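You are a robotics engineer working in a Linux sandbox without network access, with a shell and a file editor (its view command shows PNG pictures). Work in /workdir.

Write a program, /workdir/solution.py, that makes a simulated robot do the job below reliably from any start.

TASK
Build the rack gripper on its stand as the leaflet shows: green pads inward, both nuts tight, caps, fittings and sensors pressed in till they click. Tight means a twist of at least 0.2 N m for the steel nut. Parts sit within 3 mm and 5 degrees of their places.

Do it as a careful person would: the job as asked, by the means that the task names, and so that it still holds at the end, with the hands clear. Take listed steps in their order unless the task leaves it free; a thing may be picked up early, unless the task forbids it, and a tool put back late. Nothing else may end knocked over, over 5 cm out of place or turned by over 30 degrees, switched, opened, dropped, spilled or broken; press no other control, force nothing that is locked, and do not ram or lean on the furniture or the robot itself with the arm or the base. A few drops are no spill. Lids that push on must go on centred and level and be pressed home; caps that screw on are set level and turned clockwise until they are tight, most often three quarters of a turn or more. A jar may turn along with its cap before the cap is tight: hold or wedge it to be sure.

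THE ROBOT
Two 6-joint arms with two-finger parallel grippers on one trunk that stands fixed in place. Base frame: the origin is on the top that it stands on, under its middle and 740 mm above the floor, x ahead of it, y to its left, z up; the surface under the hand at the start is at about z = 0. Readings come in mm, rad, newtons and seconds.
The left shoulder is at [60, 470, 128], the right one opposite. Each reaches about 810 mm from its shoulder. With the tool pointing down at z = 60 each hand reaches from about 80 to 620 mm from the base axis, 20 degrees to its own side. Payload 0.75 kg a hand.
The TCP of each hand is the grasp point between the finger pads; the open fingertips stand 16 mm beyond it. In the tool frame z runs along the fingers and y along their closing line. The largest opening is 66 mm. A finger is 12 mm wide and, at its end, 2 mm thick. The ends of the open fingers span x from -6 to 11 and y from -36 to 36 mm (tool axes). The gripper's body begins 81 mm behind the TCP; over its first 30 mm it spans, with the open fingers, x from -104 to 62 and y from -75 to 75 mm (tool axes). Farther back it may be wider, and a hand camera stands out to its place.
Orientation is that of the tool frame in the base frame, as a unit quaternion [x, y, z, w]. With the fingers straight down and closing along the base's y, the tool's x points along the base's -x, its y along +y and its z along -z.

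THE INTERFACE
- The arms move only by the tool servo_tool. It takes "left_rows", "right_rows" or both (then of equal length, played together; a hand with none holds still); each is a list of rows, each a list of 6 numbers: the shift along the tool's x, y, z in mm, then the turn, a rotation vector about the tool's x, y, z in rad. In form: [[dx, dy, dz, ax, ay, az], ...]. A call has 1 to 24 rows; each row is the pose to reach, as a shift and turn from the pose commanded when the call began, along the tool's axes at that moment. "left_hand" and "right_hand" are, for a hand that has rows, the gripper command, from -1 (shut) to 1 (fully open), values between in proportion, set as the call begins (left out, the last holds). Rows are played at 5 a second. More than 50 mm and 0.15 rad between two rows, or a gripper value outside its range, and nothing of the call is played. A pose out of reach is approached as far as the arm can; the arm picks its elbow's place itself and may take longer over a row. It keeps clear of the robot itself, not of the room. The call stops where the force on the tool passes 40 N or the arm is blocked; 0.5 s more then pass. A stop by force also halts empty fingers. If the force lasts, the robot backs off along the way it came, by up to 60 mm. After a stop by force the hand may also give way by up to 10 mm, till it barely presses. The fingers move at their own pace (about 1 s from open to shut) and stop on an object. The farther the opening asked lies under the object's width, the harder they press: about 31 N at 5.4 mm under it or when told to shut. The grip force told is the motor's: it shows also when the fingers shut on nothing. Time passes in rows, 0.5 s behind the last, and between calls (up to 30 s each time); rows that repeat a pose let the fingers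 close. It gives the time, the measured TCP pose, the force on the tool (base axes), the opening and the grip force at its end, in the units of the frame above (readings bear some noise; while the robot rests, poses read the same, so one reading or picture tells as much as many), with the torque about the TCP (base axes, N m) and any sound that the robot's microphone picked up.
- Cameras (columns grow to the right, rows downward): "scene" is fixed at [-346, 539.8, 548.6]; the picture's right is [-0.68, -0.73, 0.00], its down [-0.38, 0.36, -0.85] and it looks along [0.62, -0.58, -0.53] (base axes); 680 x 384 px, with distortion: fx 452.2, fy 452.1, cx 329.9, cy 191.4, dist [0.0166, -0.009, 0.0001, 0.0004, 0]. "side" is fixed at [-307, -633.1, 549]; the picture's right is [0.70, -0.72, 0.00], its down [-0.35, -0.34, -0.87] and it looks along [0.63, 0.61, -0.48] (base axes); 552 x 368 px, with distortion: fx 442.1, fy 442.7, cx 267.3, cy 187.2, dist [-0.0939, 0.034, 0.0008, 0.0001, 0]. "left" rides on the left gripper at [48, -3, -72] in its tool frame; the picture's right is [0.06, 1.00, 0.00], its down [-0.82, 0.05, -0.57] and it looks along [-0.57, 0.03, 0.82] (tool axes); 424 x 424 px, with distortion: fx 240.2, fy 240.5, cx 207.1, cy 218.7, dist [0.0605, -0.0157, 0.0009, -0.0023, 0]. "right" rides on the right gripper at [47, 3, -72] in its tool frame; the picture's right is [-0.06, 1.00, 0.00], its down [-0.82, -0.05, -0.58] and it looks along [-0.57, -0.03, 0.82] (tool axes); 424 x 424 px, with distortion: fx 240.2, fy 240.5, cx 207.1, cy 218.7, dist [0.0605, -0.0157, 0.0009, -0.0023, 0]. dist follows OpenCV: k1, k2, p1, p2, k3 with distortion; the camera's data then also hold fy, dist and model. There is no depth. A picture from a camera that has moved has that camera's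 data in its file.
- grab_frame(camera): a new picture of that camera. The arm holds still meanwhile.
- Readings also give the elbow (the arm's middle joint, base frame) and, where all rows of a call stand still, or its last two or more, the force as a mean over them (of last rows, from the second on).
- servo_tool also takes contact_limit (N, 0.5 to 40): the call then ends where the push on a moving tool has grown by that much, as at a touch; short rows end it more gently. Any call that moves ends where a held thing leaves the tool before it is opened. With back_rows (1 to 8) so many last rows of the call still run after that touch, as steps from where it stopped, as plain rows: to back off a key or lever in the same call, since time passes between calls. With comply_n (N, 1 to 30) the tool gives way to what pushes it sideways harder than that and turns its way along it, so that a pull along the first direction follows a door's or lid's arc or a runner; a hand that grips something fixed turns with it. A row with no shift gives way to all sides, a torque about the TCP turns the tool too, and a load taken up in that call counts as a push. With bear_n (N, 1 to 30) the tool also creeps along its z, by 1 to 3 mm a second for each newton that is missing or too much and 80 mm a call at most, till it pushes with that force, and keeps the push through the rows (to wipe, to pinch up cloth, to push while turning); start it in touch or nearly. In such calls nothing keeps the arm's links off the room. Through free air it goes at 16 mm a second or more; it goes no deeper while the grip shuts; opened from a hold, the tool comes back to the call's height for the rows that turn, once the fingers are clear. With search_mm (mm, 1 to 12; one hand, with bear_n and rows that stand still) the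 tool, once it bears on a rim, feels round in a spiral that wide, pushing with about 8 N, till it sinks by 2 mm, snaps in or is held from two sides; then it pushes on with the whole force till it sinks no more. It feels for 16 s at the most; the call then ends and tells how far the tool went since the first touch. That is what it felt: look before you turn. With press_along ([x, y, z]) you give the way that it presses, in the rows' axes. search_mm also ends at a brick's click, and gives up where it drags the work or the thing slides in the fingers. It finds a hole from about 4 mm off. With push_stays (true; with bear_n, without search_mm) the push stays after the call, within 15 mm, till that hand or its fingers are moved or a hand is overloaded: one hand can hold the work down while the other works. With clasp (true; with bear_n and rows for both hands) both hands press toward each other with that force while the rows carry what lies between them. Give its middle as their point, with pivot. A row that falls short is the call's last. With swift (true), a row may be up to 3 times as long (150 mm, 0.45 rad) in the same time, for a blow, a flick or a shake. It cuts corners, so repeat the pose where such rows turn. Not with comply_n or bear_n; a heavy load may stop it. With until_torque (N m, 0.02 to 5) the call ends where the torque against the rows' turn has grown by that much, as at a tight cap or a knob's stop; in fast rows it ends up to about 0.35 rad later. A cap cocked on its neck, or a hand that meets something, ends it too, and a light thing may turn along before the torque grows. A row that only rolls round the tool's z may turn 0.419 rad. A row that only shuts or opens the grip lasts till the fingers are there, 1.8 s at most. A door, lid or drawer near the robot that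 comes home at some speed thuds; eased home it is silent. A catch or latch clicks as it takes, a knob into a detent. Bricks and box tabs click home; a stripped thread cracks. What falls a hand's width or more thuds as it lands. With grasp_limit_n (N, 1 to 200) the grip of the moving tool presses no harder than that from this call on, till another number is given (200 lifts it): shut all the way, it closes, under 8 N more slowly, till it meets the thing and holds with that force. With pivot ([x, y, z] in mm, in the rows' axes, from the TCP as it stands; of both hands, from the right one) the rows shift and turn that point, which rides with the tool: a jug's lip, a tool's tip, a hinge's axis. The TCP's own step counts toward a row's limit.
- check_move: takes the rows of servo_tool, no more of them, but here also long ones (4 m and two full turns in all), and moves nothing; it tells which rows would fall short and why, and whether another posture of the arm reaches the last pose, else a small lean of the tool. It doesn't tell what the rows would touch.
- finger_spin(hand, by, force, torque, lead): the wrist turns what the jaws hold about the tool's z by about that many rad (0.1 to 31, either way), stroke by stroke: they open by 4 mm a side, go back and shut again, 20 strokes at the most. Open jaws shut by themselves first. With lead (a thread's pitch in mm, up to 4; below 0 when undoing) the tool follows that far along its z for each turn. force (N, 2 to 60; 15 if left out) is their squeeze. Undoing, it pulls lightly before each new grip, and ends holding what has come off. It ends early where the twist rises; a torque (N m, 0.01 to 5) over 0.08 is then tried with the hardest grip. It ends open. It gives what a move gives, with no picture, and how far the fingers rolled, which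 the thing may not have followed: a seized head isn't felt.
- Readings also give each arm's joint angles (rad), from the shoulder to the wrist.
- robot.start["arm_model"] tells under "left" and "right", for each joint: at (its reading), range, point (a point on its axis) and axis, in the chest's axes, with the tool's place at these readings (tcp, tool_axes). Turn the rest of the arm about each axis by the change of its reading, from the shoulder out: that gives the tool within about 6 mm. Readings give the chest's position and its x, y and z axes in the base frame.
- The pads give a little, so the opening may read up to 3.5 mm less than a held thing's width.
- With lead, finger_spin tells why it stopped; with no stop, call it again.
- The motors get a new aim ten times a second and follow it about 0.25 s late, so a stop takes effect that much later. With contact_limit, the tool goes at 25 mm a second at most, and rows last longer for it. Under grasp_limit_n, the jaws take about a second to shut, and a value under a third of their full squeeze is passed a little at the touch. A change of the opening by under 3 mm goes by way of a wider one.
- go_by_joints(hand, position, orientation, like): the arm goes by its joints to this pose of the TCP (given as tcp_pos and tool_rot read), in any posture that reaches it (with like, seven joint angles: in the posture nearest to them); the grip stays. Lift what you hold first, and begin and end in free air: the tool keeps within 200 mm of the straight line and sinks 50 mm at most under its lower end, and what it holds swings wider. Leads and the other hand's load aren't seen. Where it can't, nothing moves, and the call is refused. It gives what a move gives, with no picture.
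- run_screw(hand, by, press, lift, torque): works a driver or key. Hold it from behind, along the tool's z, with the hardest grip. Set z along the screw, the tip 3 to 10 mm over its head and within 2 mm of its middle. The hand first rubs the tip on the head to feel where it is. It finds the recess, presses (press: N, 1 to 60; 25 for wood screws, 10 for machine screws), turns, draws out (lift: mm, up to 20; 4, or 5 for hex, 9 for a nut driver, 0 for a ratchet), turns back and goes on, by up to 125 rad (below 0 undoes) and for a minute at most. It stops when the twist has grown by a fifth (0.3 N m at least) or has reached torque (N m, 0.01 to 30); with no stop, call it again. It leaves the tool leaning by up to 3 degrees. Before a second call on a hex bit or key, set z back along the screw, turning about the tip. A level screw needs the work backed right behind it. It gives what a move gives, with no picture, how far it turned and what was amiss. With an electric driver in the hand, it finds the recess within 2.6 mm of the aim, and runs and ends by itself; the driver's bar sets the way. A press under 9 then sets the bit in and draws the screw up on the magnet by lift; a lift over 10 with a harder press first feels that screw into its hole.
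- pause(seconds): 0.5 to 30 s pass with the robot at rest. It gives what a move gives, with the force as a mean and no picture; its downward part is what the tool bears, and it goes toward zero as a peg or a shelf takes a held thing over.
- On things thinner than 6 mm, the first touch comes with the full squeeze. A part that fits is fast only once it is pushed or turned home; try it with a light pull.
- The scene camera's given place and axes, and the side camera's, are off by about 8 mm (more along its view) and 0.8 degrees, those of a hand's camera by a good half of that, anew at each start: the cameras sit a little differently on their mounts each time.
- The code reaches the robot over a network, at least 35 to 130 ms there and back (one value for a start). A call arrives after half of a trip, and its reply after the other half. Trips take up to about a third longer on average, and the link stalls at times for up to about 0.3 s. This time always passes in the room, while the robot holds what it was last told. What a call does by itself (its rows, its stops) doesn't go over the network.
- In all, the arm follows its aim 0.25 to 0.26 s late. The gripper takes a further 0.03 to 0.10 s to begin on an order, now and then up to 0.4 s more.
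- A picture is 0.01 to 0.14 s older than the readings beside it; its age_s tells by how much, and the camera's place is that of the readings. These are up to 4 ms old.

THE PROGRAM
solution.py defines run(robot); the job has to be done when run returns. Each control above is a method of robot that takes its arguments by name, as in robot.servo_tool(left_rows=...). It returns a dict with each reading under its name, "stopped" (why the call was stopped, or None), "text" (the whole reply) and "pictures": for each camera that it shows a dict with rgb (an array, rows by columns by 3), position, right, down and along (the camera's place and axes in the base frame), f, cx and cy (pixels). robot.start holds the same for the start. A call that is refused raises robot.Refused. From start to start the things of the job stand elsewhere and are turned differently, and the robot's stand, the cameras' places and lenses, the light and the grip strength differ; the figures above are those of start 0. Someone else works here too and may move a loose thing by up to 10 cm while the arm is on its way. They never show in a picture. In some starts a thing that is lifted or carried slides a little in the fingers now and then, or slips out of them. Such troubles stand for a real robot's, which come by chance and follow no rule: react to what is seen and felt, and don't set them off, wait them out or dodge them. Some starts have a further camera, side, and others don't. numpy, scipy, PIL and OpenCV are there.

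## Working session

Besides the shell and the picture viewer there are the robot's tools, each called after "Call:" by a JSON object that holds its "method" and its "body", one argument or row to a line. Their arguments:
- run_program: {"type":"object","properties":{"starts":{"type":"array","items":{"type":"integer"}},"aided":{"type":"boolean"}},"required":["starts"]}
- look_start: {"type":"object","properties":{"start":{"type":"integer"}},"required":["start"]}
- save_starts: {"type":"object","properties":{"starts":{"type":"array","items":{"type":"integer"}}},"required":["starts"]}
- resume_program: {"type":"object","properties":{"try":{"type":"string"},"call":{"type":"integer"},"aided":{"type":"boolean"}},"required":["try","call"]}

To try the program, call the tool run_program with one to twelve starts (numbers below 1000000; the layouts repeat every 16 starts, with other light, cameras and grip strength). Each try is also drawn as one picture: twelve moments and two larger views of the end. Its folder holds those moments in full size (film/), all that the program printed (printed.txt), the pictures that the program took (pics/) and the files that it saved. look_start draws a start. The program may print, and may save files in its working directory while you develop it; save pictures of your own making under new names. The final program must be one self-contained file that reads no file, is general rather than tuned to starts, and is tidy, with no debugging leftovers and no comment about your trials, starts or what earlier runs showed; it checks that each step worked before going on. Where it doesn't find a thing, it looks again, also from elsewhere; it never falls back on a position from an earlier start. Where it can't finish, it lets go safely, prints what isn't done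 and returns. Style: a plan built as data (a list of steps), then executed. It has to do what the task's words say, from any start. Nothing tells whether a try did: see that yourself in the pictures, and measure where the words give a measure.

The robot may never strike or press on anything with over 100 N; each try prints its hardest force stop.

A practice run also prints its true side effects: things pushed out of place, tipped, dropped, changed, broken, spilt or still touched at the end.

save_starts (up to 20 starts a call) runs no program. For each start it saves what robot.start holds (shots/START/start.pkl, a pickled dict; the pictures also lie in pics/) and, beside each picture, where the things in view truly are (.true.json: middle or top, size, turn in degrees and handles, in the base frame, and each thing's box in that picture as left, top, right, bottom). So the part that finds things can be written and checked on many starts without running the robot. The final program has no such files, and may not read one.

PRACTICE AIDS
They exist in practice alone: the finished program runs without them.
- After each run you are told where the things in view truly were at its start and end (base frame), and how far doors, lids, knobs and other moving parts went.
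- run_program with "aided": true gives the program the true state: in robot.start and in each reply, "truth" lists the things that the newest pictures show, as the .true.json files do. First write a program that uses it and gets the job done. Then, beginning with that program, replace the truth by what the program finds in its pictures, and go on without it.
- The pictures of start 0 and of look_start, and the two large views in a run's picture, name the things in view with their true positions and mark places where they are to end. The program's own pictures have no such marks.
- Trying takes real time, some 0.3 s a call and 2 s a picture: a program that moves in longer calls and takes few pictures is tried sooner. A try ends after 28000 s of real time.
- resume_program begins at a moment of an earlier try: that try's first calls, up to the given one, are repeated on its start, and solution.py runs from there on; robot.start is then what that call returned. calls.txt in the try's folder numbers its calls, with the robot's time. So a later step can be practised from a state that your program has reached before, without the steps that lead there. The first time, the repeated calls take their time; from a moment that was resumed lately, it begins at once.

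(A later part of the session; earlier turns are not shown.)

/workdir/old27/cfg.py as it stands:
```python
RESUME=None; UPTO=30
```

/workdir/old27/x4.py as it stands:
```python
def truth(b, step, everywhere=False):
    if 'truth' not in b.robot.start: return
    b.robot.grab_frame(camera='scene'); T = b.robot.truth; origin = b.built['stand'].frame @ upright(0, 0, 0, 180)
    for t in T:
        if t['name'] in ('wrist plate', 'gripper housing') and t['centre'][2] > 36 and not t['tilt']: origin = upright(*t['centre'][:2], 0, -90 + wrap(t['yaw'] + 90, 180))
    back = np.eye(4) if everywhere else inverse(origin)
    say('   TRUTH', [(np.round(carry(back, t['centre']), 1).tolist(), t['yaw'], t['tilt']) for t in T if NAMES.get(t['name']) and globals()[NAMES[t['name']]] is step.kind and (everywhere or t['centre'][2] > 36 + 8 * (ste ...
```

```bash
cd /workdir/dev; ls; wc -l *.py; cat go.sh; cat cfg.py; cat x4.py
```

```text
arm.py
bench.py
blk.py
brief.sh
calib.py
cfg.py
core.py
crop.py
dbg.py
env.py
fake.py
fitk.py
go.sh
grasp.py
id2.py
ins.py
lint.py
mem.py
mk.sh
off.py
old
parts.py
plan.py
room.py
seek.py
sh.sh
shape.py
st1.py
st2.py
st3.py
st4.py
st5.py
survey.py
sv.py
t1.py
t10.py
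t11.py
t12.py
t13.py
t14.py
t3.py
t4.py
t5.py
t6.py
t7.py
t8.py
t9.py
view.py
work.py
x3.py
x4.py
x5.py
x6.py
   238 arm.py
   185 bench.py
    11 blk.py
   144 calib.py
     1 cfg.py
    93 core.py
    11 crop.py
    65 dbg.py
    50 env.py
    42 fake.py
    18 fitk.py
   144 grasp.py
    44 id2.py
    19 ins.py
    11 lint.py
     9 mem.py
    10 off.py
    78 parts.py
    94 plan.py
    73 room.py
   181 seek.py
   102 shape.py
    16 st1.py
     5 st2.py
     6 st3.py
    23 st4.py
    14 st5.py
   165 survey.py
    16 sv.py
    14 t1.py
     9 t10.py
     5 t11.py
    19 t12.py
    15 t13.py
     8 t14.py
     4 t3.py
    13 t4.py
    19 t5.py
     9 t6.py
    25 t7.py
     3 t8.py
    19 t9.py
   163 view.py
   417 work.py
    16 x3.py
     7 x4.py
     8 x5.py
     4 x6.py
  2645 total
#!/bin/sh
# go.sh RESUME UPTO [extra modules]
cd /workdir/dev; r=$1; u=$2; shift; shift
if [ "$r" = - ]; then echo "RESUME=None; UPTO=$u" > cfg.py; else echo "RESUME='/workdir/runs/$r'; UPTO=$u" > cfg.py; fi
./mk.sh core shape view parts arm calib room bench seek survey grasp work plan dbg cfg x4 "$@"
RESUME=None; UPTO=99
def truth(b, step, everywhere=False):
    if 'truth' not in b.robot.start or step.kind is None: return
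    b.robot.grab_frame(camera='scene'); T = b.robot.truth; origin = b.built['stand'].frame @ upright(0, 0, 0, 180)
    for t in T:
        if t['name'] in ('wrist plate', 'gripper housing') and t['centre'][2] > 36 and not t['tilt']: origin = upright(*t['centre'][:2], 0, -90 + wrap(t['yaw'] + 90, 180))
    back = np.eye(4) if everywhere else inverse(origin)
    say('   TRUTH', [(np.round(carry(back, t['centre']), 1).tolist(), t['yaw'], t['tilt']) for t in T if NAMES.get(t['name']) and globals()[NAMES[t['name']]] is step.kind and (everywhere or t['centre'][2] > 36 + 8 * (step.kind is FINGER))])
```

```bash
cd /workdir/dev; cat core.py shape.py view.py parts.py
```

```text
import re
from collections import Counter
from functools import cache
from itertools import chain, islice

import numpy as np
import cv2
from scipy.ndimage import distance_transform_edt
from scipy.spatial.transform import Rotation

FULL_OPENING = 66.0


# ---------------------------------------------------------------- geometry

def turn(vector):
    return cv2.Rodrigues(np.asarray(vector, float))[0]


def turn_vector(rotation):
    return Rotation.from_matrix(rotation).as_rotvec()


def about(axis, degrees):
    return turn(np.eye(3)["xyz".index(axis)] * np.radians(degrees))


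def pose(position=(0, 0, 0), rotation=None):
    result = np.eye(4)
    result[:3, 3] = position
    if rotation is not None:
        result[:3, :3] = rotation
    return result


def upright(x, y, z=0.0, yaw=0.0):
    return pose((x, y, z), about("z", yaw))


def raised(frame, height):
    return pose((0, 0, height)) @ frame


def inverse(frame):
    return pose(-frame[:3, :3].T @ frame[:3, 3], frame[:3, :3].T)


def carry(frame, points):
    return np.asarray(points, float) @ frame[:3, :3].T + frame[:3, 3]


def nudge(frame, step):
    """The frame shifted by step[:3] and turned by step[3:], both along its own axes."""
    return frame @ pose(step[:3], turn(step[3:]))


def difference(frame, other):
    """The step that nudges frame onto other."""
    relative = inverse(frame) @ other
    return np.r_[relative[:3, 3], turn_vector(relative[:3, :3])]


def yaw_of(frame):
    return np.degrees(np.arctan2(frame[1, 0] - frame[0, 1], frame[0, 0] + frame[1, 1]))


def tilt_of(frame):
    return np.degrees(np.arccos(np.clip(frame[2, 2], -1, 1)))


def wrap(degrees, period=360.0):
    return (degrees + period / 2) % period - period / 2


def norm(vector):
    return float(np.linalg.norm(vector))


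def first(items):
    return items[0]


def adjoint(frame):
    """Turns a nudge along the frame's axes into the same motion as shift at the origin and turn."""
    rotation, result = frame[:3, :3], np.zeros((6, 6))
    result[:3, :3] = result[3:, 3:] = rotation
    result[:3, 3:] = np.cross(frame[:3, 3], rotation.T).T
    return result


def camera_frame(picture):
    left, _, right = np.linalg.svd(np.array([picture["right"], picture["down"], picture["along"]], float).T)
    return pose(picture["position"], left @ right)


# ---------------------------------------------------------------- shapes

def box(x0, x1, y0, y1, z0, z1):
    return ("box", x0, x1, y0, y1, z0, z1)


def slab(length, width, z0, z1, x=0.0, y=0.0):
    return box(x - length / 2, x + length / 2, y - width / 2, y + width / 2, z0, z1)


def rod(diameter, z0, z1, x=0.0, y=0.0):
    return ("rod", x, y, diameter / 2, z0, z1)


class Shape:
    """A body made of boxes and upright rods, with the edges that it shows to a camera."""

    def __init__(self, solids, marks=(), step=2.5):
        self.boxes = np.array([s[1:] for s in solids if s[0] == "box"], float).reshape(-1, 6)
        self.rods = np.array([s[1:] for s in solids if s[0] == "rod"], float).reshape(-1, 5)
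        self.step = step
        points, tangents, across = [], [], []
        for outline, is_mark in [(s, False) for s in solids] + [(m, True) for m in marks]:
            for p, t, a in self._edges(outline, is_mark):
                points.append(p)
                tangents.append(t)
                across.append(a * (not is_mark))
        points, tangents, across = map(np.concatenate, (points, tangents, across))
        other = np.cross(tangents, across)
        filled = sum(self.holds(points + 0.1 * (i * across + j * other)).astype(int) for i in (-1, 1) for j in (-1, 1))
        keep = (filled % 2 == 1) | ~across.any(1)
        self.points, self.tangents = points[keep], tangents[keep]
        flanks = [np.c_[np.tile(r[:3], (len(t), 1)), r[3] + t * (r[4] - r[3])]
                  for r in self.rods for t in [self._spread(r[4] - r[3], 0.6)]]
        self.flanks = np.concatenate(flanks) if flanks else np.zeros((0, 4))
        self.low, self.high = points.min(0), points.max(0)

    def _spread(self, length, share=1.0):
        count = max(1, round(length / (self.step * share)))
        return (np.arange(count) + 0.5) / count

    def _edges(self, outline, top_only):
        if outline[0] == "rod":
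            _, x, y, radius, z0, z1 = outline
            for z in (z1,) if top_only else (z0, z1):
                angle = 2 * np.pi * self._spread(max(2 * np.pi * radius, 12 * self.step * 0.6), 0.6)
                out = np.c_[np.cos(angle), np.sin(angle), 0 * angle]
                yield [x, y, z] + radius * out, np.cross([0, 0, 1.0], out), out
            return
        limits = np.reshape(outline[1:], (3, 2)).astype(float)
        for axis in (0, 1) if top_only else (0, 1, 2):
            one, two = [k for k in range(3) if k != axis]
            for i in (0, 1):
                for j in (1,) if top_only else (0, 1):
                    t = self._spread(limits[axis, 1] - limits[axis, 0])
                    p = np.zeros((len(t), 3))
                    p[:, axis] = limits[axis, 0] + t * (limits[axis, 1] - limits[axis, 0])
                    p[:, one], p[:, two] = limits[one, i], limits[two, j]
                    yield p, np.tile(np.eye(3)[axis], (len(t), 1)), np.tile(np.eye(3)[one], (len(t), 1))

    def gap(self, points):
        """Distance of points from the body, zero inside it."""
        p = points[:, None]
        outside = np.maximum(np.maximum(self.boxes[:, 0::2] - p, p - self.boxes[:, 1::2]), 0)
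        radial = np.linalg.norm(p[..., :2] - self.rods[:, :2], axis=2) - self.rods[:, 2]
        axial = np.maximum(self.rods[:, 3] - p[..., 2], p[..., 2] - self.rods[:, 4])
        return np.c_[np.linalg.norm(outside, axis=2), np.hypot(np.maximum(radial, 0), np.maximum(axial, 0))].min(1)

    def holds(self, points):
        return self.gap(points) == 0

    def corners(self):
        """The corners of each solid."""
        angles = np.linspace(0, 2 * np.pi, 12, endpoint=False)
        return ([[(x, y, z) for x in limits[:2] for y in limits[2:4] for z in limits[4:]] for limits in self.boxes]
                + [[(x + r * np.cos(a), y + r * np.sin(a), z) for a in angles for z in ends] for x, y, r, *ends in self.rods])

    def hides(self, points, eye, grow=-0.2):
        """Which points lie behind the body, grown by some mm, as seen from the eye."""
        start, way = points[:, None], (eye - points)[:, None] + 1e-9
        a, b = (self.boxes[:, 0::2] - grow - start) / way, (self.boxes[:, 1::2] + grow - start) / way
        hidden = (np.maximum(np.minimum(a, b).max(2), 0) < np.minimum(np.maximum(a, b).min(2), 1)).any(1)
        offset = start[..., :2] - self.rods[:, :2]
        square = (way[..., :2] ** 2).sum(2)
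        middle = -(offset * way[..., :2]).sum(2) / square
        half = np.sqrt(np.maximum(middle ** 2 - ((offset ** 2).sum(2) - (self.rods[:, 2] + grow) ** 2) / square, 0))
        a, b = (self.rods[:, 3] - grow - start[..., 2]) / way[..., 2], (self.rods[:, 4] + grow - start[..., 2]) / way[..., 2]
        enter = np.maximum(np.maximum(middle - half, np.minimum(a, b)), 0)
        leave = np.minimum(np.minimum(middle + half, np.maximum(a, b)), 1)
        return hidden | (enter < leave).any(1)

    def outline(self, eye):
        """All edge points and their tangents, the flanks of the rods as seen from the eye included."""
        toward = eye[:2] - self.flanks[:, :2]
        angle = np.arctan2(toward[:, 1], toward[:, 0])
        side = np.arccos(np.minimum(self.flanks[:, 2] / (np.linalg.norm(toward, axis=1) + 1e-9), 1))
        flanks = [np.c_[self.flanks[:, :2] + self.flanks[:, 2:3] * np.c_[np.cos(a), np.sin(a)], self.flanks[:, 3]]
                  for a in (angle - side, angle + side)]
        return (np.concatenate([self.points] + flanks),
                np.concatenate([self.tangents, np.tile([0, 0, 1.0], (2 * len(self.flanks), 1))]))


# ---------------------------------------------------------------- pictures

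def spread(shift, degrees):
    """The covariance of a pose known within these shifts (mm) and turns (degrees) along its own axes."""
    return np.diag(np.r_[np.broadcast_to(shift, 3), np.radians(np.broadcast_to(degrees, 3))] ** 2)


class Match:
    """Where a body lies in a camera's frame, how exactly the picture tells that, and how well its edges agree."""

    def __init__(self, frame, information, score, count):
        self.frame, self.information, self.score, self.count = frame, information, score, count


class View:
    """An undistorted picture at twice its resolution, in which bodies are matched by their edges."""

    BINS = 12

    def __init__(self, picture):
        height, width = picture["rgb"].shape[:2]
        self.focus = np.array([picture["f"], picture.get("fy", picture["f"])], float)
        self.centre = np.array([picture["cx"], picture["cy"]], float)
        lens = np.array([[self.focus[0], 0, self.centre[0]], [0, self.focus[1], self.centre[1]], [0, 0, 1]])
        u, v = cv2.initUndistortRectifyMap(lens, np.array(picture.get("dist", np.zeros(5)), float), None,
                                           np.diag([2, 2, 1.0]) @ lens, (2 * width, 2 * height), cv2.CV_32FC1)
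        fine = cv2.remap(picture["rgb"].astype(np.float32), u, v, cv2.INTER_CUBIC, borderMode=cv2.BORDER_REPLICATE)
        self.inside = ((u > 1) & (v > 1) & (u < width - 2) & (v < height - 2))[::2, ::2]
        self.free = self.inside.copy()
        fine = cv2.GaussianBlur(fine, (0, 0), 1.1)
        self.rgb = np.ascontiguousarray(fine[::2, ::2])
        du, dv = cv2.Sobel(fine, -1, 1, 0, scale=0.25), cv2.Sobel(fine, -1, 0, 1, scale=0.25)
        total = np.ones((1, 3), np.float32)
        self.tensor = cv2.merge([cv2.transform(a * b, total) for a, b in ((du, du), (du, dv), (dv, dv))])
        self.noise = float(np.sqrt(np.median(self.tensor[::7, ::7, 0] + self.tensor[::7, ::7, 2]))) + 0.3
        self._responses = None

    def pixels(self, points):
        return points[..., :2] / np.maximum(points[..., 2:], 1) * self.focus + self.centre

    def rays(self, pixels):
        flat = (np.asarray(pixels, float) - self.centre) / self.focus
        return np.concatenate([flat, np.ones(flat.shape[:-1] + (1,))], -1)

    def shows(self, pixels):
        u, v = np.round(pixels).astype(int).T
        height, width = self.free.shape
        return (u >= 0) & (v >= 0) & (u < width) & (v < height) & self.free[v.clip(0, height - 1), u.clip(0, width - 1)]

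    def strength(self, tensor, normals):
        """How clearly the picture has an edge across these normals, from 0 to 1, and its slope."""
        across = np.maximum(tensor[..., 0] * normals[..., 0] ** 2 + tensor[..., 2] * normals[..., 1] ** 2
                            + 2 * tensor[..., 1] * normals[..., 0] * normals[..., 1], 0)
        aligned = across / (tensor[..., 0] + tensor[..., 2] + 1e-3)
        return across / (across + (2.5 * self.noise + 1) ** 2) * aligned ** 4, np.sqrt(across)

    def edges(self, shape, frame, screens=()):
        """The edge points of a body that the camera sees, with their pixels and normals."""
        eye = inverse(frame)[:3, 3]
        points, tangents = shape.outline(eye)
        seen = carry(frame, points)
        pixels = self.pixels(seen)
        along = self.pixels(seen + 0.1 * tangents @ frame[:3, :3].T) - pixels
        length = np.linalg.norm(along, axis=1)
        keep = np.flatnonzero(self.shows(pixels) & (seen[:, 2] > 20) & (length * seen[:, 2] > 0.03 * self.focus[0]))
        keep = keep[~shape.hides(points[keep], eye)]
        for screen, place, grow in screens:
            back = inverse(place)
            keep = keep[~screen.hides(carry(back, seen[keep]), back[:3, 3], grow)]
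        return points[keep], pixels[keep], along[keep, ::-1] * [-1, 1] / length[keep, None]

    def candidates(self, pixels, normals, reach, count):
        """The offsets and strengths of the clearest edges along each normal."""
        steps = np.arange(-reach - 0.5, reach + 0.51, 0.5)
        lines = pixels[:, None] + steps[:, None] * normals[:, None]
        at = (2 * lines).astype(np.float32)
        strength, slope = self.strength(cv2.remap(self.tensor, at[..., 0], at[..., 1], cv2.INTER_LINEAR), normals[:, None])
        before, here, after = slope[:, :-2], slope[:, 1:-1], slope[:, 2:]
        peak = (here >= before) & (here > after) & self.shows(lines[:, 1:-1].reshape(-1, 2)).reshape(here.shape)
        offsets = steps[1:-1] + 0.25 * (before - after) / np.minimum(before - 2 * here + after, -1e-6) * peak
        strength = strength[:, 1:-1] * peak
        best = np.argsort(-strength, axis=1)[:, :count]
        return np.take_along_axis(offsets, best, 1), np.take_along_axis(strength, best, 1)

    def slopes(self, frame, points, normals):
        """How far each edge point moves along its normal for each of the six nudges of the frame."""
        seen = carry(frame, points)
        pull = normals * self.focus / seen[:, 2:]
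        pull = np.c_[pull, -(pull * seen[:, :2]).sum(1) / seen[:, 2]] @ frame[:3, :3]
        return np.c_[pull, np.cross(points, pull)]

    def responses(self):
        if self._responses is None:
            tensor = cv2.GaussianBlur(self.tensor, (0, 0), 1.0)[::2, ::2]
            angles = np.pi * np.arange(self.BINS) / self.BINS
            self._responses = np.array([
                cv2.GaussianBlur(self.strength(tensor, np.array([np.cos(a), np.sin(a)], np.float32))[0] * self.free, (0, 0), 1.0)
                for a in angles], np.float32)
        return self._responses

    def slide(self, shape, frame, reach, screens=()):
        """Slides a body's outline over the picture; gives the best score and the frame that has it."""
        _, pixels, normals = self.edges(shape, frame, screens)
        if len(pixels) < 12:
            return 0.0, frame
        pick = np.linspace(0, len(pixels) - 1, min(len(pixels), 160)).astype(int)
        bins = np.round(np.arctan2(normals[pick, 1], normals[pick, 0]) * self.BINS / np.pi).astype(int) % self.BINS
        responses = self.responses()
        height, width = responses.shape[1:]
        total = np.zeros((2 * reach + 1, 2 * reach + 1), np.float32)
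        for k, (u, v) in zip(bins, np.round(pixels[pick]).astype(int)):
            u0, v0, u1, v1 = max(u - reach, 0), max(v - reach, 0), min(u + reach + 1, width), min(v + reach + 1, height)
            total[v0 - v + reach:v1 - v + reach, u0 - u + reach:u1 - u + reach] += responses[k, v0:v1, u0:u1]
        v, u = np.unravel_index(total.argmax(), total.shape)
        old, new = self.rays([pixels.mean(0), pixels.mean(0) + (u - reach, v - reach)])
        return float(total[v, u]) / len(pick), pose(rotation=turn(np.cross(old / norm(old), new / norm(new)))) @ frame

    def match(self, shape, guess, covariance, screens=(), start=None, reaches=(8, 3, 2), tries=48):
        """Fits a body to the picture near a guess of its frame that has this covariance."""
        frame, prior = guess if start is None else start, np.linalg.inv(covariance)
        random = np.random.default_rng(0)
        for round_, reach in enumerate(reaches):
            points, pixels, normals = self.edges(shape, frame, screens)
            if len(points) < 12:
                return Match(guess, np.zeros((6, 6)), 0.0, 0)
            offsets, strengths = self.candidates(pixels, normals, reach, 5 if reach > 3 else 2)
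            slopes = self.slopes(frame, points, normals)
            share = 1 / np.sqrt(1 + (len(points) / 60) ** 2)
            back = difference(frame, guess)
            steps = np.zeros((1, 6))
            if round_ == 0 and tries > 1:
                within = np.linalg.inv(prior + slopes.T @ slopes / len(points) / (0.45 * reach) ** 2)
                steps = np.r_[steps, random.standard_normal((tries - 1, 6)) @ np.linalg.cholesky(within).T]
            squares = (slopes[:, :, None] * slopes[:, None]).reshape(-1, 36)
            for blur in np.geomspace(max(0.3 * reach, 0.5), 0.5, 7 if round_ == 0 else 4):
                misses = offsets - (steps @ slopes.T)[..., None]
                near = strengths * np.exp(-0.5 * (misses / blur) ** 2)
                weights = near / (near.sum(2, keepdims=True) + 0.2) * share / blur ** 2
                information = (weights.sum(2) @ squares).reshape(-1, 6, 6)
                steps = np.linalg.solve(information + prior, ((weights * offsets).sum(2) @ slopes + prior @ back)[..., None])[..., 0]
            scores = (strengths * np.exp(-0.5 * ((offsets - (steps @ slopes.T)[..., None]) / 0.7) ** 2)).max(2).mean(1)
            best = np.argmax(scores * len(points) * share - 0.25 * (((steps - back) @ prior) * (steps - back)).sum(1))
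            frame = nudge(frame, steps[best])
        return Match(frame, information[best], float(scores[best]), len(points))

    def locate(self, shape, guess, covariance, screens=(), coarse=None):
        """Fits a body whose frame is known within this covariance, from as many first guesses as that calls for."""
        points, pixels, normals = self.edges(shape, guess, screens)
        if len(points) < 12:
            return self.match(shape, guess, covariance, screens)
        slopes = self.slopes(guess, points, normals)
        doubt = lambda rows: np.sqrt((rows @ covariance * rows).sum(1).mean())
        if doubt(slopes) < 3:
            return self.match(shape, guess, covariance, screens, reaches=(int(np.clip(3 * doubt(slopes) + 1, 4, 9)), 3, 2))
        unshifted = doubt(slopes - normals @ np.linalg.lstsq(normals, slopes, rcond=None)[0])
        steps = np.random.default_rng(0).standard_normal((int(np.clip(4 * unshifted ** 2, 1, 60)), 6)) @ np.linalg.cholesky(covariance).T
        steps[0] = 0
        reach = int(np.clip(4.5 * doubt(slopes), 8, 60))
        starts = sorted((self.slide(coarse or shape, nudge(guess, step), reach, screens) for step in steps), key=lambda s: -s[0])
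        matches = [self.match(shape, guess, covariance, screens, start, (8, 4, 2, 2)) for _, start in starts[:3]]
        return max(matches, key=lambda match: match.score * match.count ** 0.5)


# ---------------------------------------------------------------- the parts

BOTH = (-1, 1)
TIPPED = (about("y", 90), about("y", 180))
SIDEWAYS = (about("x", 90), about("x", -90))


class Grip:
    """Where the pads meet a part, how wide it is there, and by which yaw their closing line is off its y axis."""

    def __init__(self, pinch, width, yaw=0):
        self.pinch, self.width, self.yaw = np.array(pinch, float), width, yaw

    def fits(self, opening):
        return -4 < opening - self.width < 2

    def opening(self, spare):
        return min(self.width + spare, FULL_OPENING)


class Kind:
    """A kind of part: its shape, how often it repeats in a full turn (0 if round), its grips and its rests on the table.

    The first grip is the one to mount it with; the first rest is upright and the others follow from the ways it may fall.
    """

    def __init__(self, name, solids, marks=(), repeats=1, grips=(), falls=(), step=2.0):
        self.name, self.repeats, self.grips = name, repeats, grips
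        self.shape, self.coarse = Shape(solids, marks, step), Shape(solids, marks, 2.5 * step)
        self.height = self.shape.high[2]
        self.rests = [pose()] + [self.on_table(rotation) for rotation in falls]

    def on_table(self, rotation):
        """The frame in which the part, turned this way, touches the table around the origin."""
        points = self.shape.points @ rotation.T
        return pose(-np.r_[(points.min(0) + points.max(0))[:2] / 2, points[:, 2].min()], rotation)

    def turned(self, frame):
        """The frames in which the part looks the same as in this one."""
        return [frame @ upright(0, 0, 0, yaw) for yaw in np.arange(0, 360, 360 / (self.repeats or 24))]

    def rest_near(self, frame):
        return max(self.rests, key=lambda rest: max(rest[2, :3] @ same[2, :3] for same in self.turned(frame)))

    def middle(self, frame):
        return carry(frame, (self.shape.low + self.shape.high) / 2)


STAND = Kind("stand", [slab(200, 120, 4, 14), slab(79.5, 45.4, 14, 34)] + [rod(5.8, 34, 80, 28 * k) for k in BOTH], [], 2, step=3.5)
PLATE = Kind("wrist plate", [slab(84, 50, 0, 10)], [rod(7.2, 0, 10, 28 * k) for k in BOTH], 2,
             [Grip((x, 0, 6.5), 50) for x in (0, 22)], step=2.5)
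COVER = Kind("cover", [slab(92, 52, 0, 8)], [rod(7.3, 0, 8, 28 * k) for k in BOTH] + [rod(16, 0, 8)], 2,
             [Grip((x, 0, 6.5), 52) for x in (0, 22)], step=2.5)
HOUSING = Kind("housing",
               [slab(180, 52, 0, 7.8), rod(4.9, 7.8, 15.6)]
               + [s for k in BOTH for s in (box(-90, 90, *sorted((19.1 * k, 26 * k)), 7.8, 18), slab(4.2, 38.2, 7.8, 18, 87.9 * k),
                                            slab(28.4, 11.8, 7.8, 18, 25.5 * k))]
               + [slab(27.6, 28.8, 0, 12.7, 69.8 * i, 40.4 * j) for i in BOTH for j in BOTH],
               [rod(7.4, 0, 18, 28 * k) for k in BOTH]
               + [rod(d, 0, 12.7, 70 * i, 42 * j) for i in BOTH for j in BOTH for d in (22.8, 18.1, 10.8 if j > 0 else 7.9)],
               1, [Grip((0, 0, 11), 52)], step=3.0)
JAW = Kind("jaw", [box(26.5, 58.5, -18.5, 18.5, 0, 21.5), box(-58.5, 26.5, 8.5, 18.5, 0, 9.5),
                   slab(10, 10, 21.5, 30.5, 36.5), rod(6, 30.5, 39.5, 36.5)], [], 1,
           [Grip((33, 0, 19), 37), Grip((42.5, 0, 17), 32, 90), Grip((5, 13.5, 6.5), 10)], SIDEWAYS)
FINGER = Kind("finger", [box(-20.5, 20.5, -12, 12, 0, 10), box(14, 20.5, -12, 12, 10, 75.5), box(3.5, 20.5, -12, 12, 75.5, 79),
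                         box(9.7, 14, -11.4, 11.4, 45.7, 75.5)], [slab(10.6, 10.6, 0, 10, -8.5)], 1,
              [Grip((-7, 0, 6.5), 24), Grip((15, 0, 55), 24), Grip((12, 0, 75), 17, 90)],
              (about("y", 90), about("y", -109.2), *SIDEWAYS))
PINION = Kind("pinion", [rod(14, 0, 19.8)], [rod(14, 0, 10), rod(12, 0, 21), rod(5.5, 0, 0)], 0,
              [Grip((0, 0, 17.5), 14), Grip((0, 0, 10), 14)], TIPPED, 1.5)
NUT = Kind("nut", [rod(12, 0, 3.5), rod(27.1, 3.5, 16)], [rod(6.6, 0, 16)] * 4, 0, [Grip((0, 0, 9), 27)], TIPPED)
CAP = Kind("cap", [rod(16.3, 0, 14.6)], [rod(12.3, 0, 16.6), rod(7, 0, 0)], 0, [Grip((0, 0, 10), 16), Grip((0, 0, 7.5), 16)], TIPPED, 1.5)
FITTING = Kind("fitting", [rod(6.6, 0, 8.5), rod(17.1, 8.5, 20.8), rod(15.2, 20.8, 28)], [rod(6.1, 0, 28)], 0,
               [Grip((0, 0, 18.5), 17), Grip((0, 0, 14), 17)], TIPPED, 1.5)
SENSOR = Kind("sensor", [rod(9.6, 0, 11), rod(17, 11, 15), rod(12.9, 15, 39.7)], [rod(12.9, 0, 33)], 0,
              [Grip((0, 0, 24), 13)], [about("y", 95)], 1.5)
```

```bash
cd /workdir/dev; cat arm.py calib.py room.py
```

```text
# ---------------------------------------------------------------- arms

DOWN = np.diag([-1.0, 1.0, -1.0])
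JOINT_LOW = np.array([-2.9, -1.7, 0.2, -2.8, 0.3, -2.95])
JOINT_HIGH = np.array([2.9, 1.17, 2.95, 2.8, 2.12, 2.95])
FRICTION_LAG = np.array([3.0, 18.0, 10.0, 4.5, 6.0, 4.5]) * 1e-3
LEAST_STEP = np.array([3.0, 12.0, 6.0, 0.0, 0.0, 4.0]) * 1e-3
HAND_LENGTH = 199.8
PAD = np.array([3.0, 0.0, 11.0])


class Trouble(Exception):
    """A step did not work."""


def tool_down(yaw=0.0, lean=0.0):
    """The tool's rotation with its camera looking toward yaw and its fingers leaning that way."""
    return about("z", yaw) @ about("y", -lean) @ DOWN


def in_range(q):
    return np.clip(q, JOINT_LOW - 0.04, JOINT_HIGH + 0.04)


class Arm:
    """One arm: its joints as read and as commanded, and the corrections that give its true pose."""

    def __init__(self, robot, side, sounds):
        self.robot, self.side = robot, side
        self.shoulder = np.array([60.0, 470.0 if side == "left" else -470.0, 128.0])
        self.base, self.offsets = pose(self.shoulder), np.zeros(6)
        self.sounds, self.adrift = sounds, True
        self.read(robot.start)
        self.aim = self.joints.copy()
        self.mount = inverse(self.read_pose(self.joints)) @ camera_frame(robot.start["pictures"][side])
        self.sag, self.parked = np.array([0, 10.5, 6, 0, 1, 0]) * 1e-3, False
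        self.load = self.grip = None

    @staticmethod
    def links(q):
        """The frames of the upper arm, the forearm, the wrist and the tool, from the shoulder."""
        upper = pose(rotation=turn([0, 0, q[0]]) @ turn([0, q[1], 0]))
        fore = upper @ pose((60, 0, 300), turn([0, q[2], 0]))
        wrist = fore @ pose((0, 0, 300), turn([0, 0, q[3]]) @ turn([0, q[4], 0]))
        return upper, fore, wrist, wrist @ pose((0, 0, HAND_LENGTH), turn([0, 0, q[5]]))

    @staticmethod
    def joints_for(frame):
        """The joint angles for a tool frame given from the shoulder; the arm is straight if it is too far."""
        wrist = frame[:3, 3] - HAND_LENGTH * frame[:3, 2]
        far, upper = norm(wrist), np.hypot(60, 300)
        azimuth, slope = np.arctan2(wrist[1], wrist[0]), np.arctan2(np.hypot(*wrist[:2]), wrist[2])
        raised = slope - np.arccos(np.clip((upper ** 2 + far ** 2 - 300 ** 2) / (2 * upper * far), -1, 1)) - np.arctan2(60, 300)
        fore = slope + np.arccos(np.clip((300 ** 2 + far ** 2 - upper ** 2) / (600 * far), -1, 1))
        rest = (turn([0, 0, azimuth]) @ turn([0, fore, 0])).T @ frame[:3, :3]
        return np.array([azimuth, raised, fore - raised, np.arctan2(rest[1, 2], rest[0, 2]),
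                         np.arccos(np.clip(rest[2, 2], -1, 1)), np.arctan2(rest[2, 1], -rest[2, 0])])

    def read_pose(self, q):
        return pose(self.shoulder) @ self.links(q)[3]

    def read_joints(self, frame):
        return self.joints_for(pose(-self.shoulder) @ frame)

    def tool(self, q=None):
        return self.base @ self.links((self.joints if q is None else q) + self.offsets)[3]

    def solve(self, frame):
        return self.joints_for(inverse(self.base) @ frame) - self.offsets

    def reaches(self, frame, least_bend=0.42):
        q = self.solve(frame)
        return bool((q > JOINT_LOW).all() and (q < JOINT_HIGH).all() and q[2] + self.offsets[2] > least_bend)

    def drawn_in(self, frame):
        """The frame moved toward the shoulder as far as the arm needs to reach it."""
        wrist = frame[:3, 3] - HAND_LENGTH * frame[:3, 2] - self.shoulder
        spare = np.sqrt(max(585 ** 2 - wrist[2] ** 2, 100 ** 2)) / norm(wrist[:2])
        return pose(np.r_[wrist[:2] * min(spare - 1, 0), 0]) @ frame

    def twists(self, q):
        """How each joint moves the tool, as columns of shift at the origin and turn."""
        upper, fore, wrist, tool = (self.base @ link for link in self.links(q + self.offsets))
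        axes = np.array([self.base[:3, 2], upper[:3, 1], fore[:3, 1], fore[:3, 2], wrist[:3, 1], tool[:3, 2]])
        points = np.array([link[:3, 3] for link in (upper, upper, fore, fore, wrist, tool)])
        return np.c_[np.cross(points, axes), axes].T

    def read(self, reply):
        value = lambda name: reply[f"{self.side}_{name}"]
        self.joints = self.read_joints(pose(value("tcp_pos"), Rotation.from_quat(value("tool_rot")).as_matrix()))
        self.force, self.torque = np.array(value("ft_force")), np.array(value("ft_torque"))
        self.opening, self.reply = value("grip_width"), reply
        self.sounds += re.findall("snap|click|pop", " ".join(re.findall("heard:.*", reply["text"])))

    def as_steps(self, rows):
        origin = self.read_pose(self.aim)
        return np.array([difference(origin, self.read_pose(q)) for q in rows])

    def allows(self, corners):
        """Asks the robot whether the arm can go through these joint angles without meeting it or a joint's end."""
        rows = self.rows([self.aim] + corners, 40)
        steps = self.as_steps([rows[k] for k in np.linspace(len(rows) - 1, 0, min(len(rows), 24)).astype(int)[::-1]])
        for before, step in zip(steps, steps[1:]):
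            if norm(step[3:] - before[3:]) > np.pi:
                step[3:] *= 1 - 2 * np.pi / norm(step[3:])
        try:
            text = self.robot.check_move(**{self.side + "_rows": steps.tolist()})["text"]
        except self.robot.Refused:
            return True
        if "fall short" in text: say('   BARRED', self.side, self.tool(corners[-1])[:3, 3], text[:150], text[-100:])
        return "fall short" not in text

    def holds_load(self):
        return self.grip.fits(self.opening)

    def play(self, rows, opening=None, **options):
        """Plays rows of joint angles; tells whether all of them were reached."""
        if opening is not None:
            options[self.side + "_hand"] = float(np.clip(2 * opening / FULL_OPENING - 1, -1, 1))
        for batch in (rows[k:k + 24] for k in range(0, len(rows), 24)):
            self.read(self.robot.servo_tool(**{self.side + "_rows": self.as_steps(batch).tolist()}, **options))
            self.aim = np.array(batch[-1])
            stopped = bool(self.reply["stopped"]) or "out of reach" in self.reply["text"]
            if stopped or "bear_n" in options:
                self.aim, self.adrift = self.joints.copy(), True
            if self.load and not self.holds_load():
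                raise Trouble(f"the {self.load.kind.name} slipped out of the hand")
            if stopped:
                return False
        return True

    def relaxed(self):
        """The command that just bears the arm's own weight where it is."""
        return self.joints - self.lag(self.joints, 0.1 * np.sign(self.solve(raised(self.tool(), 3)) - self.joints))

    def anchor(self):
        """Sets the commanded pose in absolute terms again, after a call that chose its own."""
        if self.adrift:
            aim = self.relaxed()
            frame = self.read_pose(aim)
            try:
                self.read(self.robot.go_by_joints(hand=self.side, position=frame[:3, 3].tolist(),
                                                  orientation=Rotation.from_matrix(frame[:3, :3]).as_quat().tolist()))
            except self.robot.Refused:
                return
            self.aim, self.adrift = aim, False

    def rows(self, corners, stride):
        """Rows from the first of these joint angles through the others, each at most a stride long."""
        path = corners[:1]
        for corner in corners[1:]:
            path += list(np.linspace(path[-1], in_range(corner), int(np.abs(corner - path[-1]).max() / 0.04) + 3)[1:])
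        frames = [self.read_pose(q) for q in path]
        steps = np.array([difference(a, b) for a, b in zip(frames, frames[1:])])
        lengths = np.maximum(np.linalg.norm(steps[:, :3], axis=1) / stride, np.linalg.norm(steps[:, 3:], axis=1) / 0.14)
        along = np.r_[0, np.cumsum(lengths + 1e-9)]
        marks = np.linspace(0, along[-1], int(np.ceil(along[-1])) + 1)[1:]
        return list(np.array([np.interp(marks, along, column) for column in np.array(path).T]).T)

    def line(self, start, end):
        """Joint angles along the straight way between two tool frames."""
        way = difference(start, end)
        count = int(norm(way[:3]) / 20) + 1
        return [self.solve(self.drawn_in(nudge(start, way * (k + 1) / count))) for k in range(count)]

    def lag(self, q, way):
        """How far the joints trail their command when they move that way: their sag and their friction."""
        return self.sag + np.eye(6)[1] * 7.3e-5 * (60 * np.cos(q[1]) + 300 * np.sin(q[1])) - way * FRICTION_LAG

    def leading(self, goal, point):
        """The command that brings a point of the tool to its goal against friction; sticky joints are spared small steps."""
        q, lag = self.solve(goal), self.joints - self.aim
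        way = q - self.joints
        sliding = np.sign(way) * (lag - self.lag(q, np.sign(way))) < 0.6 * FRICTION_LAG
        spared = np.abs(way) < np.where(sliding, 0.3, 1) * LEAST_STEP
        moves = np.diag([1, 1, 0.3, 50, 50, 50]) @ adjoint(pose(-carry(goal, point))) @ self.twists(q)
        way[~spared] = np.linalg.lstsq(moves[:, ~spared], moves @ way, rcond=None)[0]
        edge = self.lag(q, np.sign(way) * np.minimum(0.6 + np.abs(way) / (8 * FRICTION_LAG), 0.9))
        lag = np.where(way > 0, np.minimum(lag, edge), np.maximum(lag, edge))
        return np.where(spared | (np.abs(way) < 0.001), self.aim, self.joints + way - lag)

    def roll(self, angle, pace=0.4, opening=None, **options):
        """Turns the last joint alone to an angle, by so many rad a row."""
        rows = list(np.linspace(self.aim, np.r_[self.aim[:5], angle], int(abs(angle - self.aim[5]) / pace) + 2)[1:])
        return self.play(rows + rows[-1:], opening, **options)

    def follow(self, legs, opening=None):
        """Goes along legs, each some joint angles and a stride, with the command leading by the friction; halts between them."""
        here, rows = self.joints, [self.aim]
        for corners, stride in legs:
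            aims = rows[-1:]
            for there in corners:
                way = np.clip((there - here) / 0.01, -0.85, 0.85)
                aims += [here - self.lag(here, way), there - self.lag(there, way)]
                here = there
            rows += self.rows(aims, stride) + [in_range(aims[-1])]
        return self.play(rows[1:], opening)

    def rise(self, height):
        self.anchor()
        self.follow([(self.line(self.tool(), raised(self.tool(), height)), 12)])

    def shut(self):
        self.play([self.aim] * 6, 0)

    def release(self, opening):
        self.play([self.aim if self.adrift else self.relaxed()] * 3, opening)

    def rest(self):
        self.read(self.robot.pause(seconds=0.5))

    def picture(self):
        self.rest()
        return self.robot.grab_frame(camera=self.side)["pictures"][self.side]

    def miss(self, goal, point):
        """How far a point of the tool is off its goal, across and in height, and how far the tool is turned off it."""
        tool = self.tool()
        way = carry(goal, point) - carry(tool, point)
        return np.array([norm(way[:2]), abs(way[2]), np.degrees(norm(turn_vector(goal[:3, :3] @ tool[:3, :3].T)))])

    def step(self, goal, point=PAD, stride=8, **options):
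        """One step toward a tool frame; the joints that slide in it show how far they sag."""
        self.anchor()
        before, rows = self.joints, self.rows([self.aim, self.leading(goal, point)], stride)
        done, moved = self.play(rows + rows[-1:], **options), self.joints - before
        surprise = np.clip(self.joints - self.aim - self.lag(self.joints, np.sign(moved)), -FRICTION_LAG, FRICTION_LAG)
        self.sag = self.sag + 0.3 * surprise * (np.abs(moved) > 0.005) * done
        return done

    def settle(self, goal, point=PAD, within=(0.7, 1.5, 0.7), tries=7):
        """Steps toward a tool frame until the miss is within these bounds."""
        for _ in range(tries):
            if (self.miss(goal, point) < within).all() or not self.step(goal, point):
                break
        return self.miss(goal, point)


# ---------------------------------------------------------------- calibration

FINGER_CORNERS = np.array([[8.7, 0, 15.8], [-0.75, -0.1, 15.7], [8.7, 2.5, 15.8], [-0.75, 2.5, 15.7], [-17.3, 7.3, -55.3],
                           [-23.7, 6.6, -51.5], [22.9, 18.3, -39.8], [20.4, 5.6, -39.5], [28.1, 5, -48.7], [21.5, 6.2, -60.5]])
FINGER_EDGES = (([11.24, 0.03, 16.13], [-1.69, -0.12, 15.81], 0.25, 0.85, 6),
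                ([1.05, -0.7, 22.5], [-17.92, 4.56, -29.82], 0.15, 0.95, 22),
                ([-0.78, 2.68, -9.8], [-19.04, 7.77, -60.17], 0.1, 0.9, 12),
                ([9.84, 4.56, 9.7], [17.76, 22.11, -30.18], 0.05, 0.7, 14))
ARM_DOUBT = np.r_[np.radians([3, 2, 2, 3.5, 3.5, 3.5]), [4] * 3, np.radians([0.6] * 3), [4] * 3, np.radians([0.6] * 3)]
JOINT_PLAY = np.array([2.5, 4, 4, 5, 5, 5]) * 1e-3
MATCH_NOISE = spread(0.15, 0.05)


def both_fingers(points, opening):
    return [(points + (0, opening / 2, 0)) * (1, side, 1) for side in BOTH]


class Fingers:
    """The edges of the gripper's fingers, which tell where the camera sits on the hand."""

    def __init__(self, opening):
        points = np.concatenate([np.add(a, np.outer(np.linspace(t0, t1, n), np.subtract(b, a))) for a, b, t0, t1, n in FINGER_EDGES])
        tangents = np.concatenate([[np.subtract(b, a) / norm(np.subtract(b, a))] * n for a, b, _, _, n in FINGER_EDGES])
        self.points, self.tangents = np.concatenate(both_fingers(points, opening)), np.concatenate(both_fingers(tangents, 0))

    def outline(self, eye):
        return self.points, self.tangents

    def hides(self, points, eye):
        return np.zeros(len(points), bool)


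class Shot(View):
    """A picture from a hand, with the fingers masked out."""

    def __init__(self, arm, picture):
        super().__init__(picture)
        self.arm, self.joints, self.opening = arm, arm.joints.copy(), arm.opening
        self.mask_fingers()

    def mask_fingers(self):
        hidden = np.zeros(self.free.shape, np.uint8)
        for corners in both_fingers(FINGER_CORNERS, self.opening):
            cv2.fillConvexPoly(hidden, cv2.convexHull(self.pixels(carry(inverse(self.arm.mount), corners)).round().astype(np.int32)), 1)
        self.free = self.inside & (cv2.dilate(hidden, np.ones((7, 7), np.uint8)) == 0)
        self._responses = None

    def unmask(self):
        self.free, self._responses = self.inside, None

    @property
    def camera(self):
        return self.arm.tool(self.joints) @ self.arm.mount


class Thing:
    """A body whose frame is tracked: in the base frame, or in the tool frame of the arm that carries it."""

    def __init__(self, kind):
        self.kind, self.frame, self.carrier = kind, None, None


class Tracker:
    """A Kalman filter over the errors of the arms (joint offsets, base, camera mount, play) and the frames of the things."""

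    def __init__(self, arms):
        self.columns, self.covariance = {}, np.zeros((0, 0))
        self.play, self.last_joints = {arm: np.zeros(6) for arm in arms}, {arm: arm.joints for arm in arms}
        for arm in arms:
            self._start(arm, np.diag(np.r_[ARM_DOUBT, JOINT_PLAY] ** 2))

    def _start(self, owner, covariance):
        if owner not in self.columns:
            self.columns[owner] = len(self.covariance) + np.arange(len(covariance))
            self.covariance = np.pad(self.covariance, (0, len(covariance)))
        own = self.columns[owner]
        self.covariance[own], self.covariance[:, own] = 0, 0
        self.covariance[np.ix_(own, own)] = covariance

    def put(self, thing, frame, covariance, carrier=None, base=None):
        """Starts to track a thing afresh; its frame may be given from a base, whose errors it then shares."""
        thing.frame, thing.carrier = frame if base is None else base.frame @ frame, carrier
        self._start(thing, covariance)
        if base is not None:
            shared = np.eye(len(self.covariance))
            shared[np.ix_(self.columns[thing], self.columns[base])] = adjoint(inverse(frame))
            self.covariance = shared @ self.covariance @ shared.T

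    def loosen(self, thing, covariance):
        self.covariance[np.ix_(self.columns[thing], self.columns[thing])] += covariance

    def moved(self, arm, pressed):
        """Forgets as much of the play in an arm's joints as its move since the last picture calls for; all of it after a push."""
        kept = 0.93 * np.exp(-norm((arm.joints - self.last_joints[arm]) * (1, 1, 1, 1, 1, 0.3)) / 0.5) * (not pressed)
        offsets, play = self.columns[arm][:6], self.columns[arm][18:]
        self.covariance[play] *= kept
        self.covariance[:, play] *= kept
        self.covariance[play, play] += (1 - kept ** 2) * JOINT_PLAY ** 2
        self.covariance[offsets, offsets] += (1 - kept ** 2) * (0.15 * JOINT_PLAY) ** 2
        arm.offsets = arm.offsets - (1 - kept) * self.play[arm]
        self.play[arm], self.last_joints[arm] = kept * self.play[arm], arm.joints

    def expect(self, shot, thing):
        """The frame in which a picture should show a thing, how that depends on the errors, and its covariance."""
        arm, slopes = shot.arm, np.zeros((6, len(self.covariance)))
        if thing.carrier is arm:
            seen = inverse(arm.mount) @ thing.frame
            slopes[:, self.columns[arm][12:18]] = -adjoint(inverse(seen))
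        else:
            seen, twists = inverse(shot.camera) @ thing.frame, arm.twists(shot.joints)
            slopes[:, self.columns[arm]] = -adjoint(inverse(thing.frame)) @ np.c_[twists, adjoint(arm.base), adjoint(shot.camera), twists]
        if thing in self.columns:
            slopes[:, self.columns[thing]] = np.eye(6)
        return seen, slopes, slopes @ self.covariance @ slopes.T + MATCH_NOISE

    def learn(self, shot, thing, match):
        seen, slopes, covariance = self.expect(shot, thing)
        prior = np.linalg.inv(covariance)
        gain = self.covariance @ slopes.T @ prior
        step = gain @ difference(seen, match.frame)
        self.covariance -= gain @ (covariance - np.linalg.inv(prior + match.information)) @ gain.T
        self.covariance = (self.covariance + self.covariance.T) / 2
        for owner, columns in self.columns.items():
            own = step[columns]
            if owner in self.play:
                owner.offsets, self.play[owner] = owner.offsets + own[:6] + own[18:], self.play[owner] + own[18:]
                owner.base, owner.mount = nudge(owner.base, own[6:12]), nudge(owner.mount, own[12:18])
            else:
                owner.frame = nudge(owner.frame, own)

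    def learn_mount(self, shot):
        """Finds the fingers in a picture, which tells where the camera sits; tells whether that worked."""
        fingers, shape = Thing(None), Fingers(shot.opening)
        fingers.frame, fingers.carrier = np.eye(4), shot.arm
        guess, _, covariance = self.expect(shot, fingers)
        shot.unmask()
        starts = [guess] + [pose(6 * side * way) @ guess for way in np.eye(3) for side in BOTH]
        match = max((shot.match(shape, guess, covariance, (), start, (14, 7, 3, 2), 60) for start in starts), key=lambda m: m.score)
        if match.score > 0.62:
            self.learn(shot, fingers, match)
        shot.mask_fingers()
        return match.score > 0.62


# ---------------------------------------------------------------- room for the hands

MAST_FOOT = Shape([rod(106, 0, 52), rod(80, 52, 115)], step=50)
MAST = Shape([rod(44, 0, 480)], step=50)
ARM_FOOT = Shape([rod(226, 0, 22), rod(125, 22, 85), rod(100, 85, 190), box(-205, -60, -55, 55, 0, 65)], step=50)
LEAFLET = Shape([box(0, 3, -210, 210, 0, 297)], step=12)
HOLDER = Shape([slab(136, 32, 0, 18)], step=4)
BESIDE_THE_STAND = ((LEAFLET, upright(0, -175, 0, -90) @ pose(rotation=about("y", 30))), (HOLDER, upright(-205, -55)))


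class Hull:
    """A body given by the filled cells of a grid."""

    def __init__(self, filled, corner, cell):
        self.corner, self.cell = np.array(corner, float), np.array(cell, float)
        self.low, self.high = self.corner, self.corner + self.cell * filled.shape
        self.gaps = np.float32(distance_transform_edt(~filled, cell)) if filled.any() else np.full(filled.shape, np.inf)

    def gap(self, points):
        cells = np.round((points - self.corner) / self.cell)
        within = cells.clip(0, np.array(self.gaps.shape) - 1)
        return self.gaps[tuple(within.astype(int).T)] + np.linalg.norm((cells - within) * self.cell, axis=1)


def skin(low, high, step):
    """Points on the faces of a box."""
    axes = [np.linspace(a, b, int(np.ceil((b - a) / step)) + 1) for a, b in zip(low, high)]
    points = np.stack(np.meshgrid(*axes), -1).reshape(-1, 3)
    return points[((points == low) | (points == high)).any(1)]


def finger_skin():
    levels = np.array([[16.3, -2, 10, 2.2], [10, -5, 11, 4.5], [-2, -8, 14, 9.5], [-40, -21, 24, 19], [-52, -25, 29, 19], [-81, -25, 29, 19]])
    rings = []
    for z in np.r_[16.3:-10:-3.5, -14:-82:-7]:
        x0, x1, thick = (np.interp(-z, -levels[:, 0], levels[:, k]) for k in (1, 2, 3))
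        inner = np.interp(-z, (-16, 50), (0, 5.5))
        rings.append(skin((x0, inner, z), (x1, max(thick, inner), z), 5 if z > -10 else 10))
    return np.concatenate(rings)


FINGER_SKIN = finger_skin()
PALM_SKIN = np.concatenate([skin((-25, -75, -112), (25, 75, -72), 13), skin((-104, -28, -135), (-25, 28, -84), 14),
                            skin((30, -15, -100), (62, 15, -62), 11), skin((-36, -36, -235), (36, 36, -112), 24)])


def hand_skin(opening):
    return np.concatenate(both_fingers(FINGER_SKIN, opening) + [PALM_SKIN])


def clearance(points, bodies, enough=30.0):
    """The least distance of the points from the bodies, each a shape and its frame."""
    for shape, frame in bodies:
        local = carry(inverse(frame), points)
        near = local[((local > shape.low - enough) & (local < shape.high + enough)).all(1)]
        if len(near):
            enough = min(enough, shape.gap(near).min())
    return enough


def swept(points, height):
    return np.concatenate([points + (0, 0, z) for z in np.linspace(0, height, int(height // 16) + 2)])


def sidestep(points, frame, bodies):
    """The tool frame moved a little aside, if the hand's points can then pass up and down with more room."""
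    column = swept(carry(raised(frame, 10), points), 110)
    if clearance(column, bodies, 12) == 12:
        return frame
    shifts = [np.zeros(3)] + [about("z", yaw)[0] * 12 for yaw in range(0, 360, 45)]
    return pose(max(shifts, key=lambda shift: clearance(column + shift, bodies, 16) - 0.15 * norm(shift))) @ frame
```

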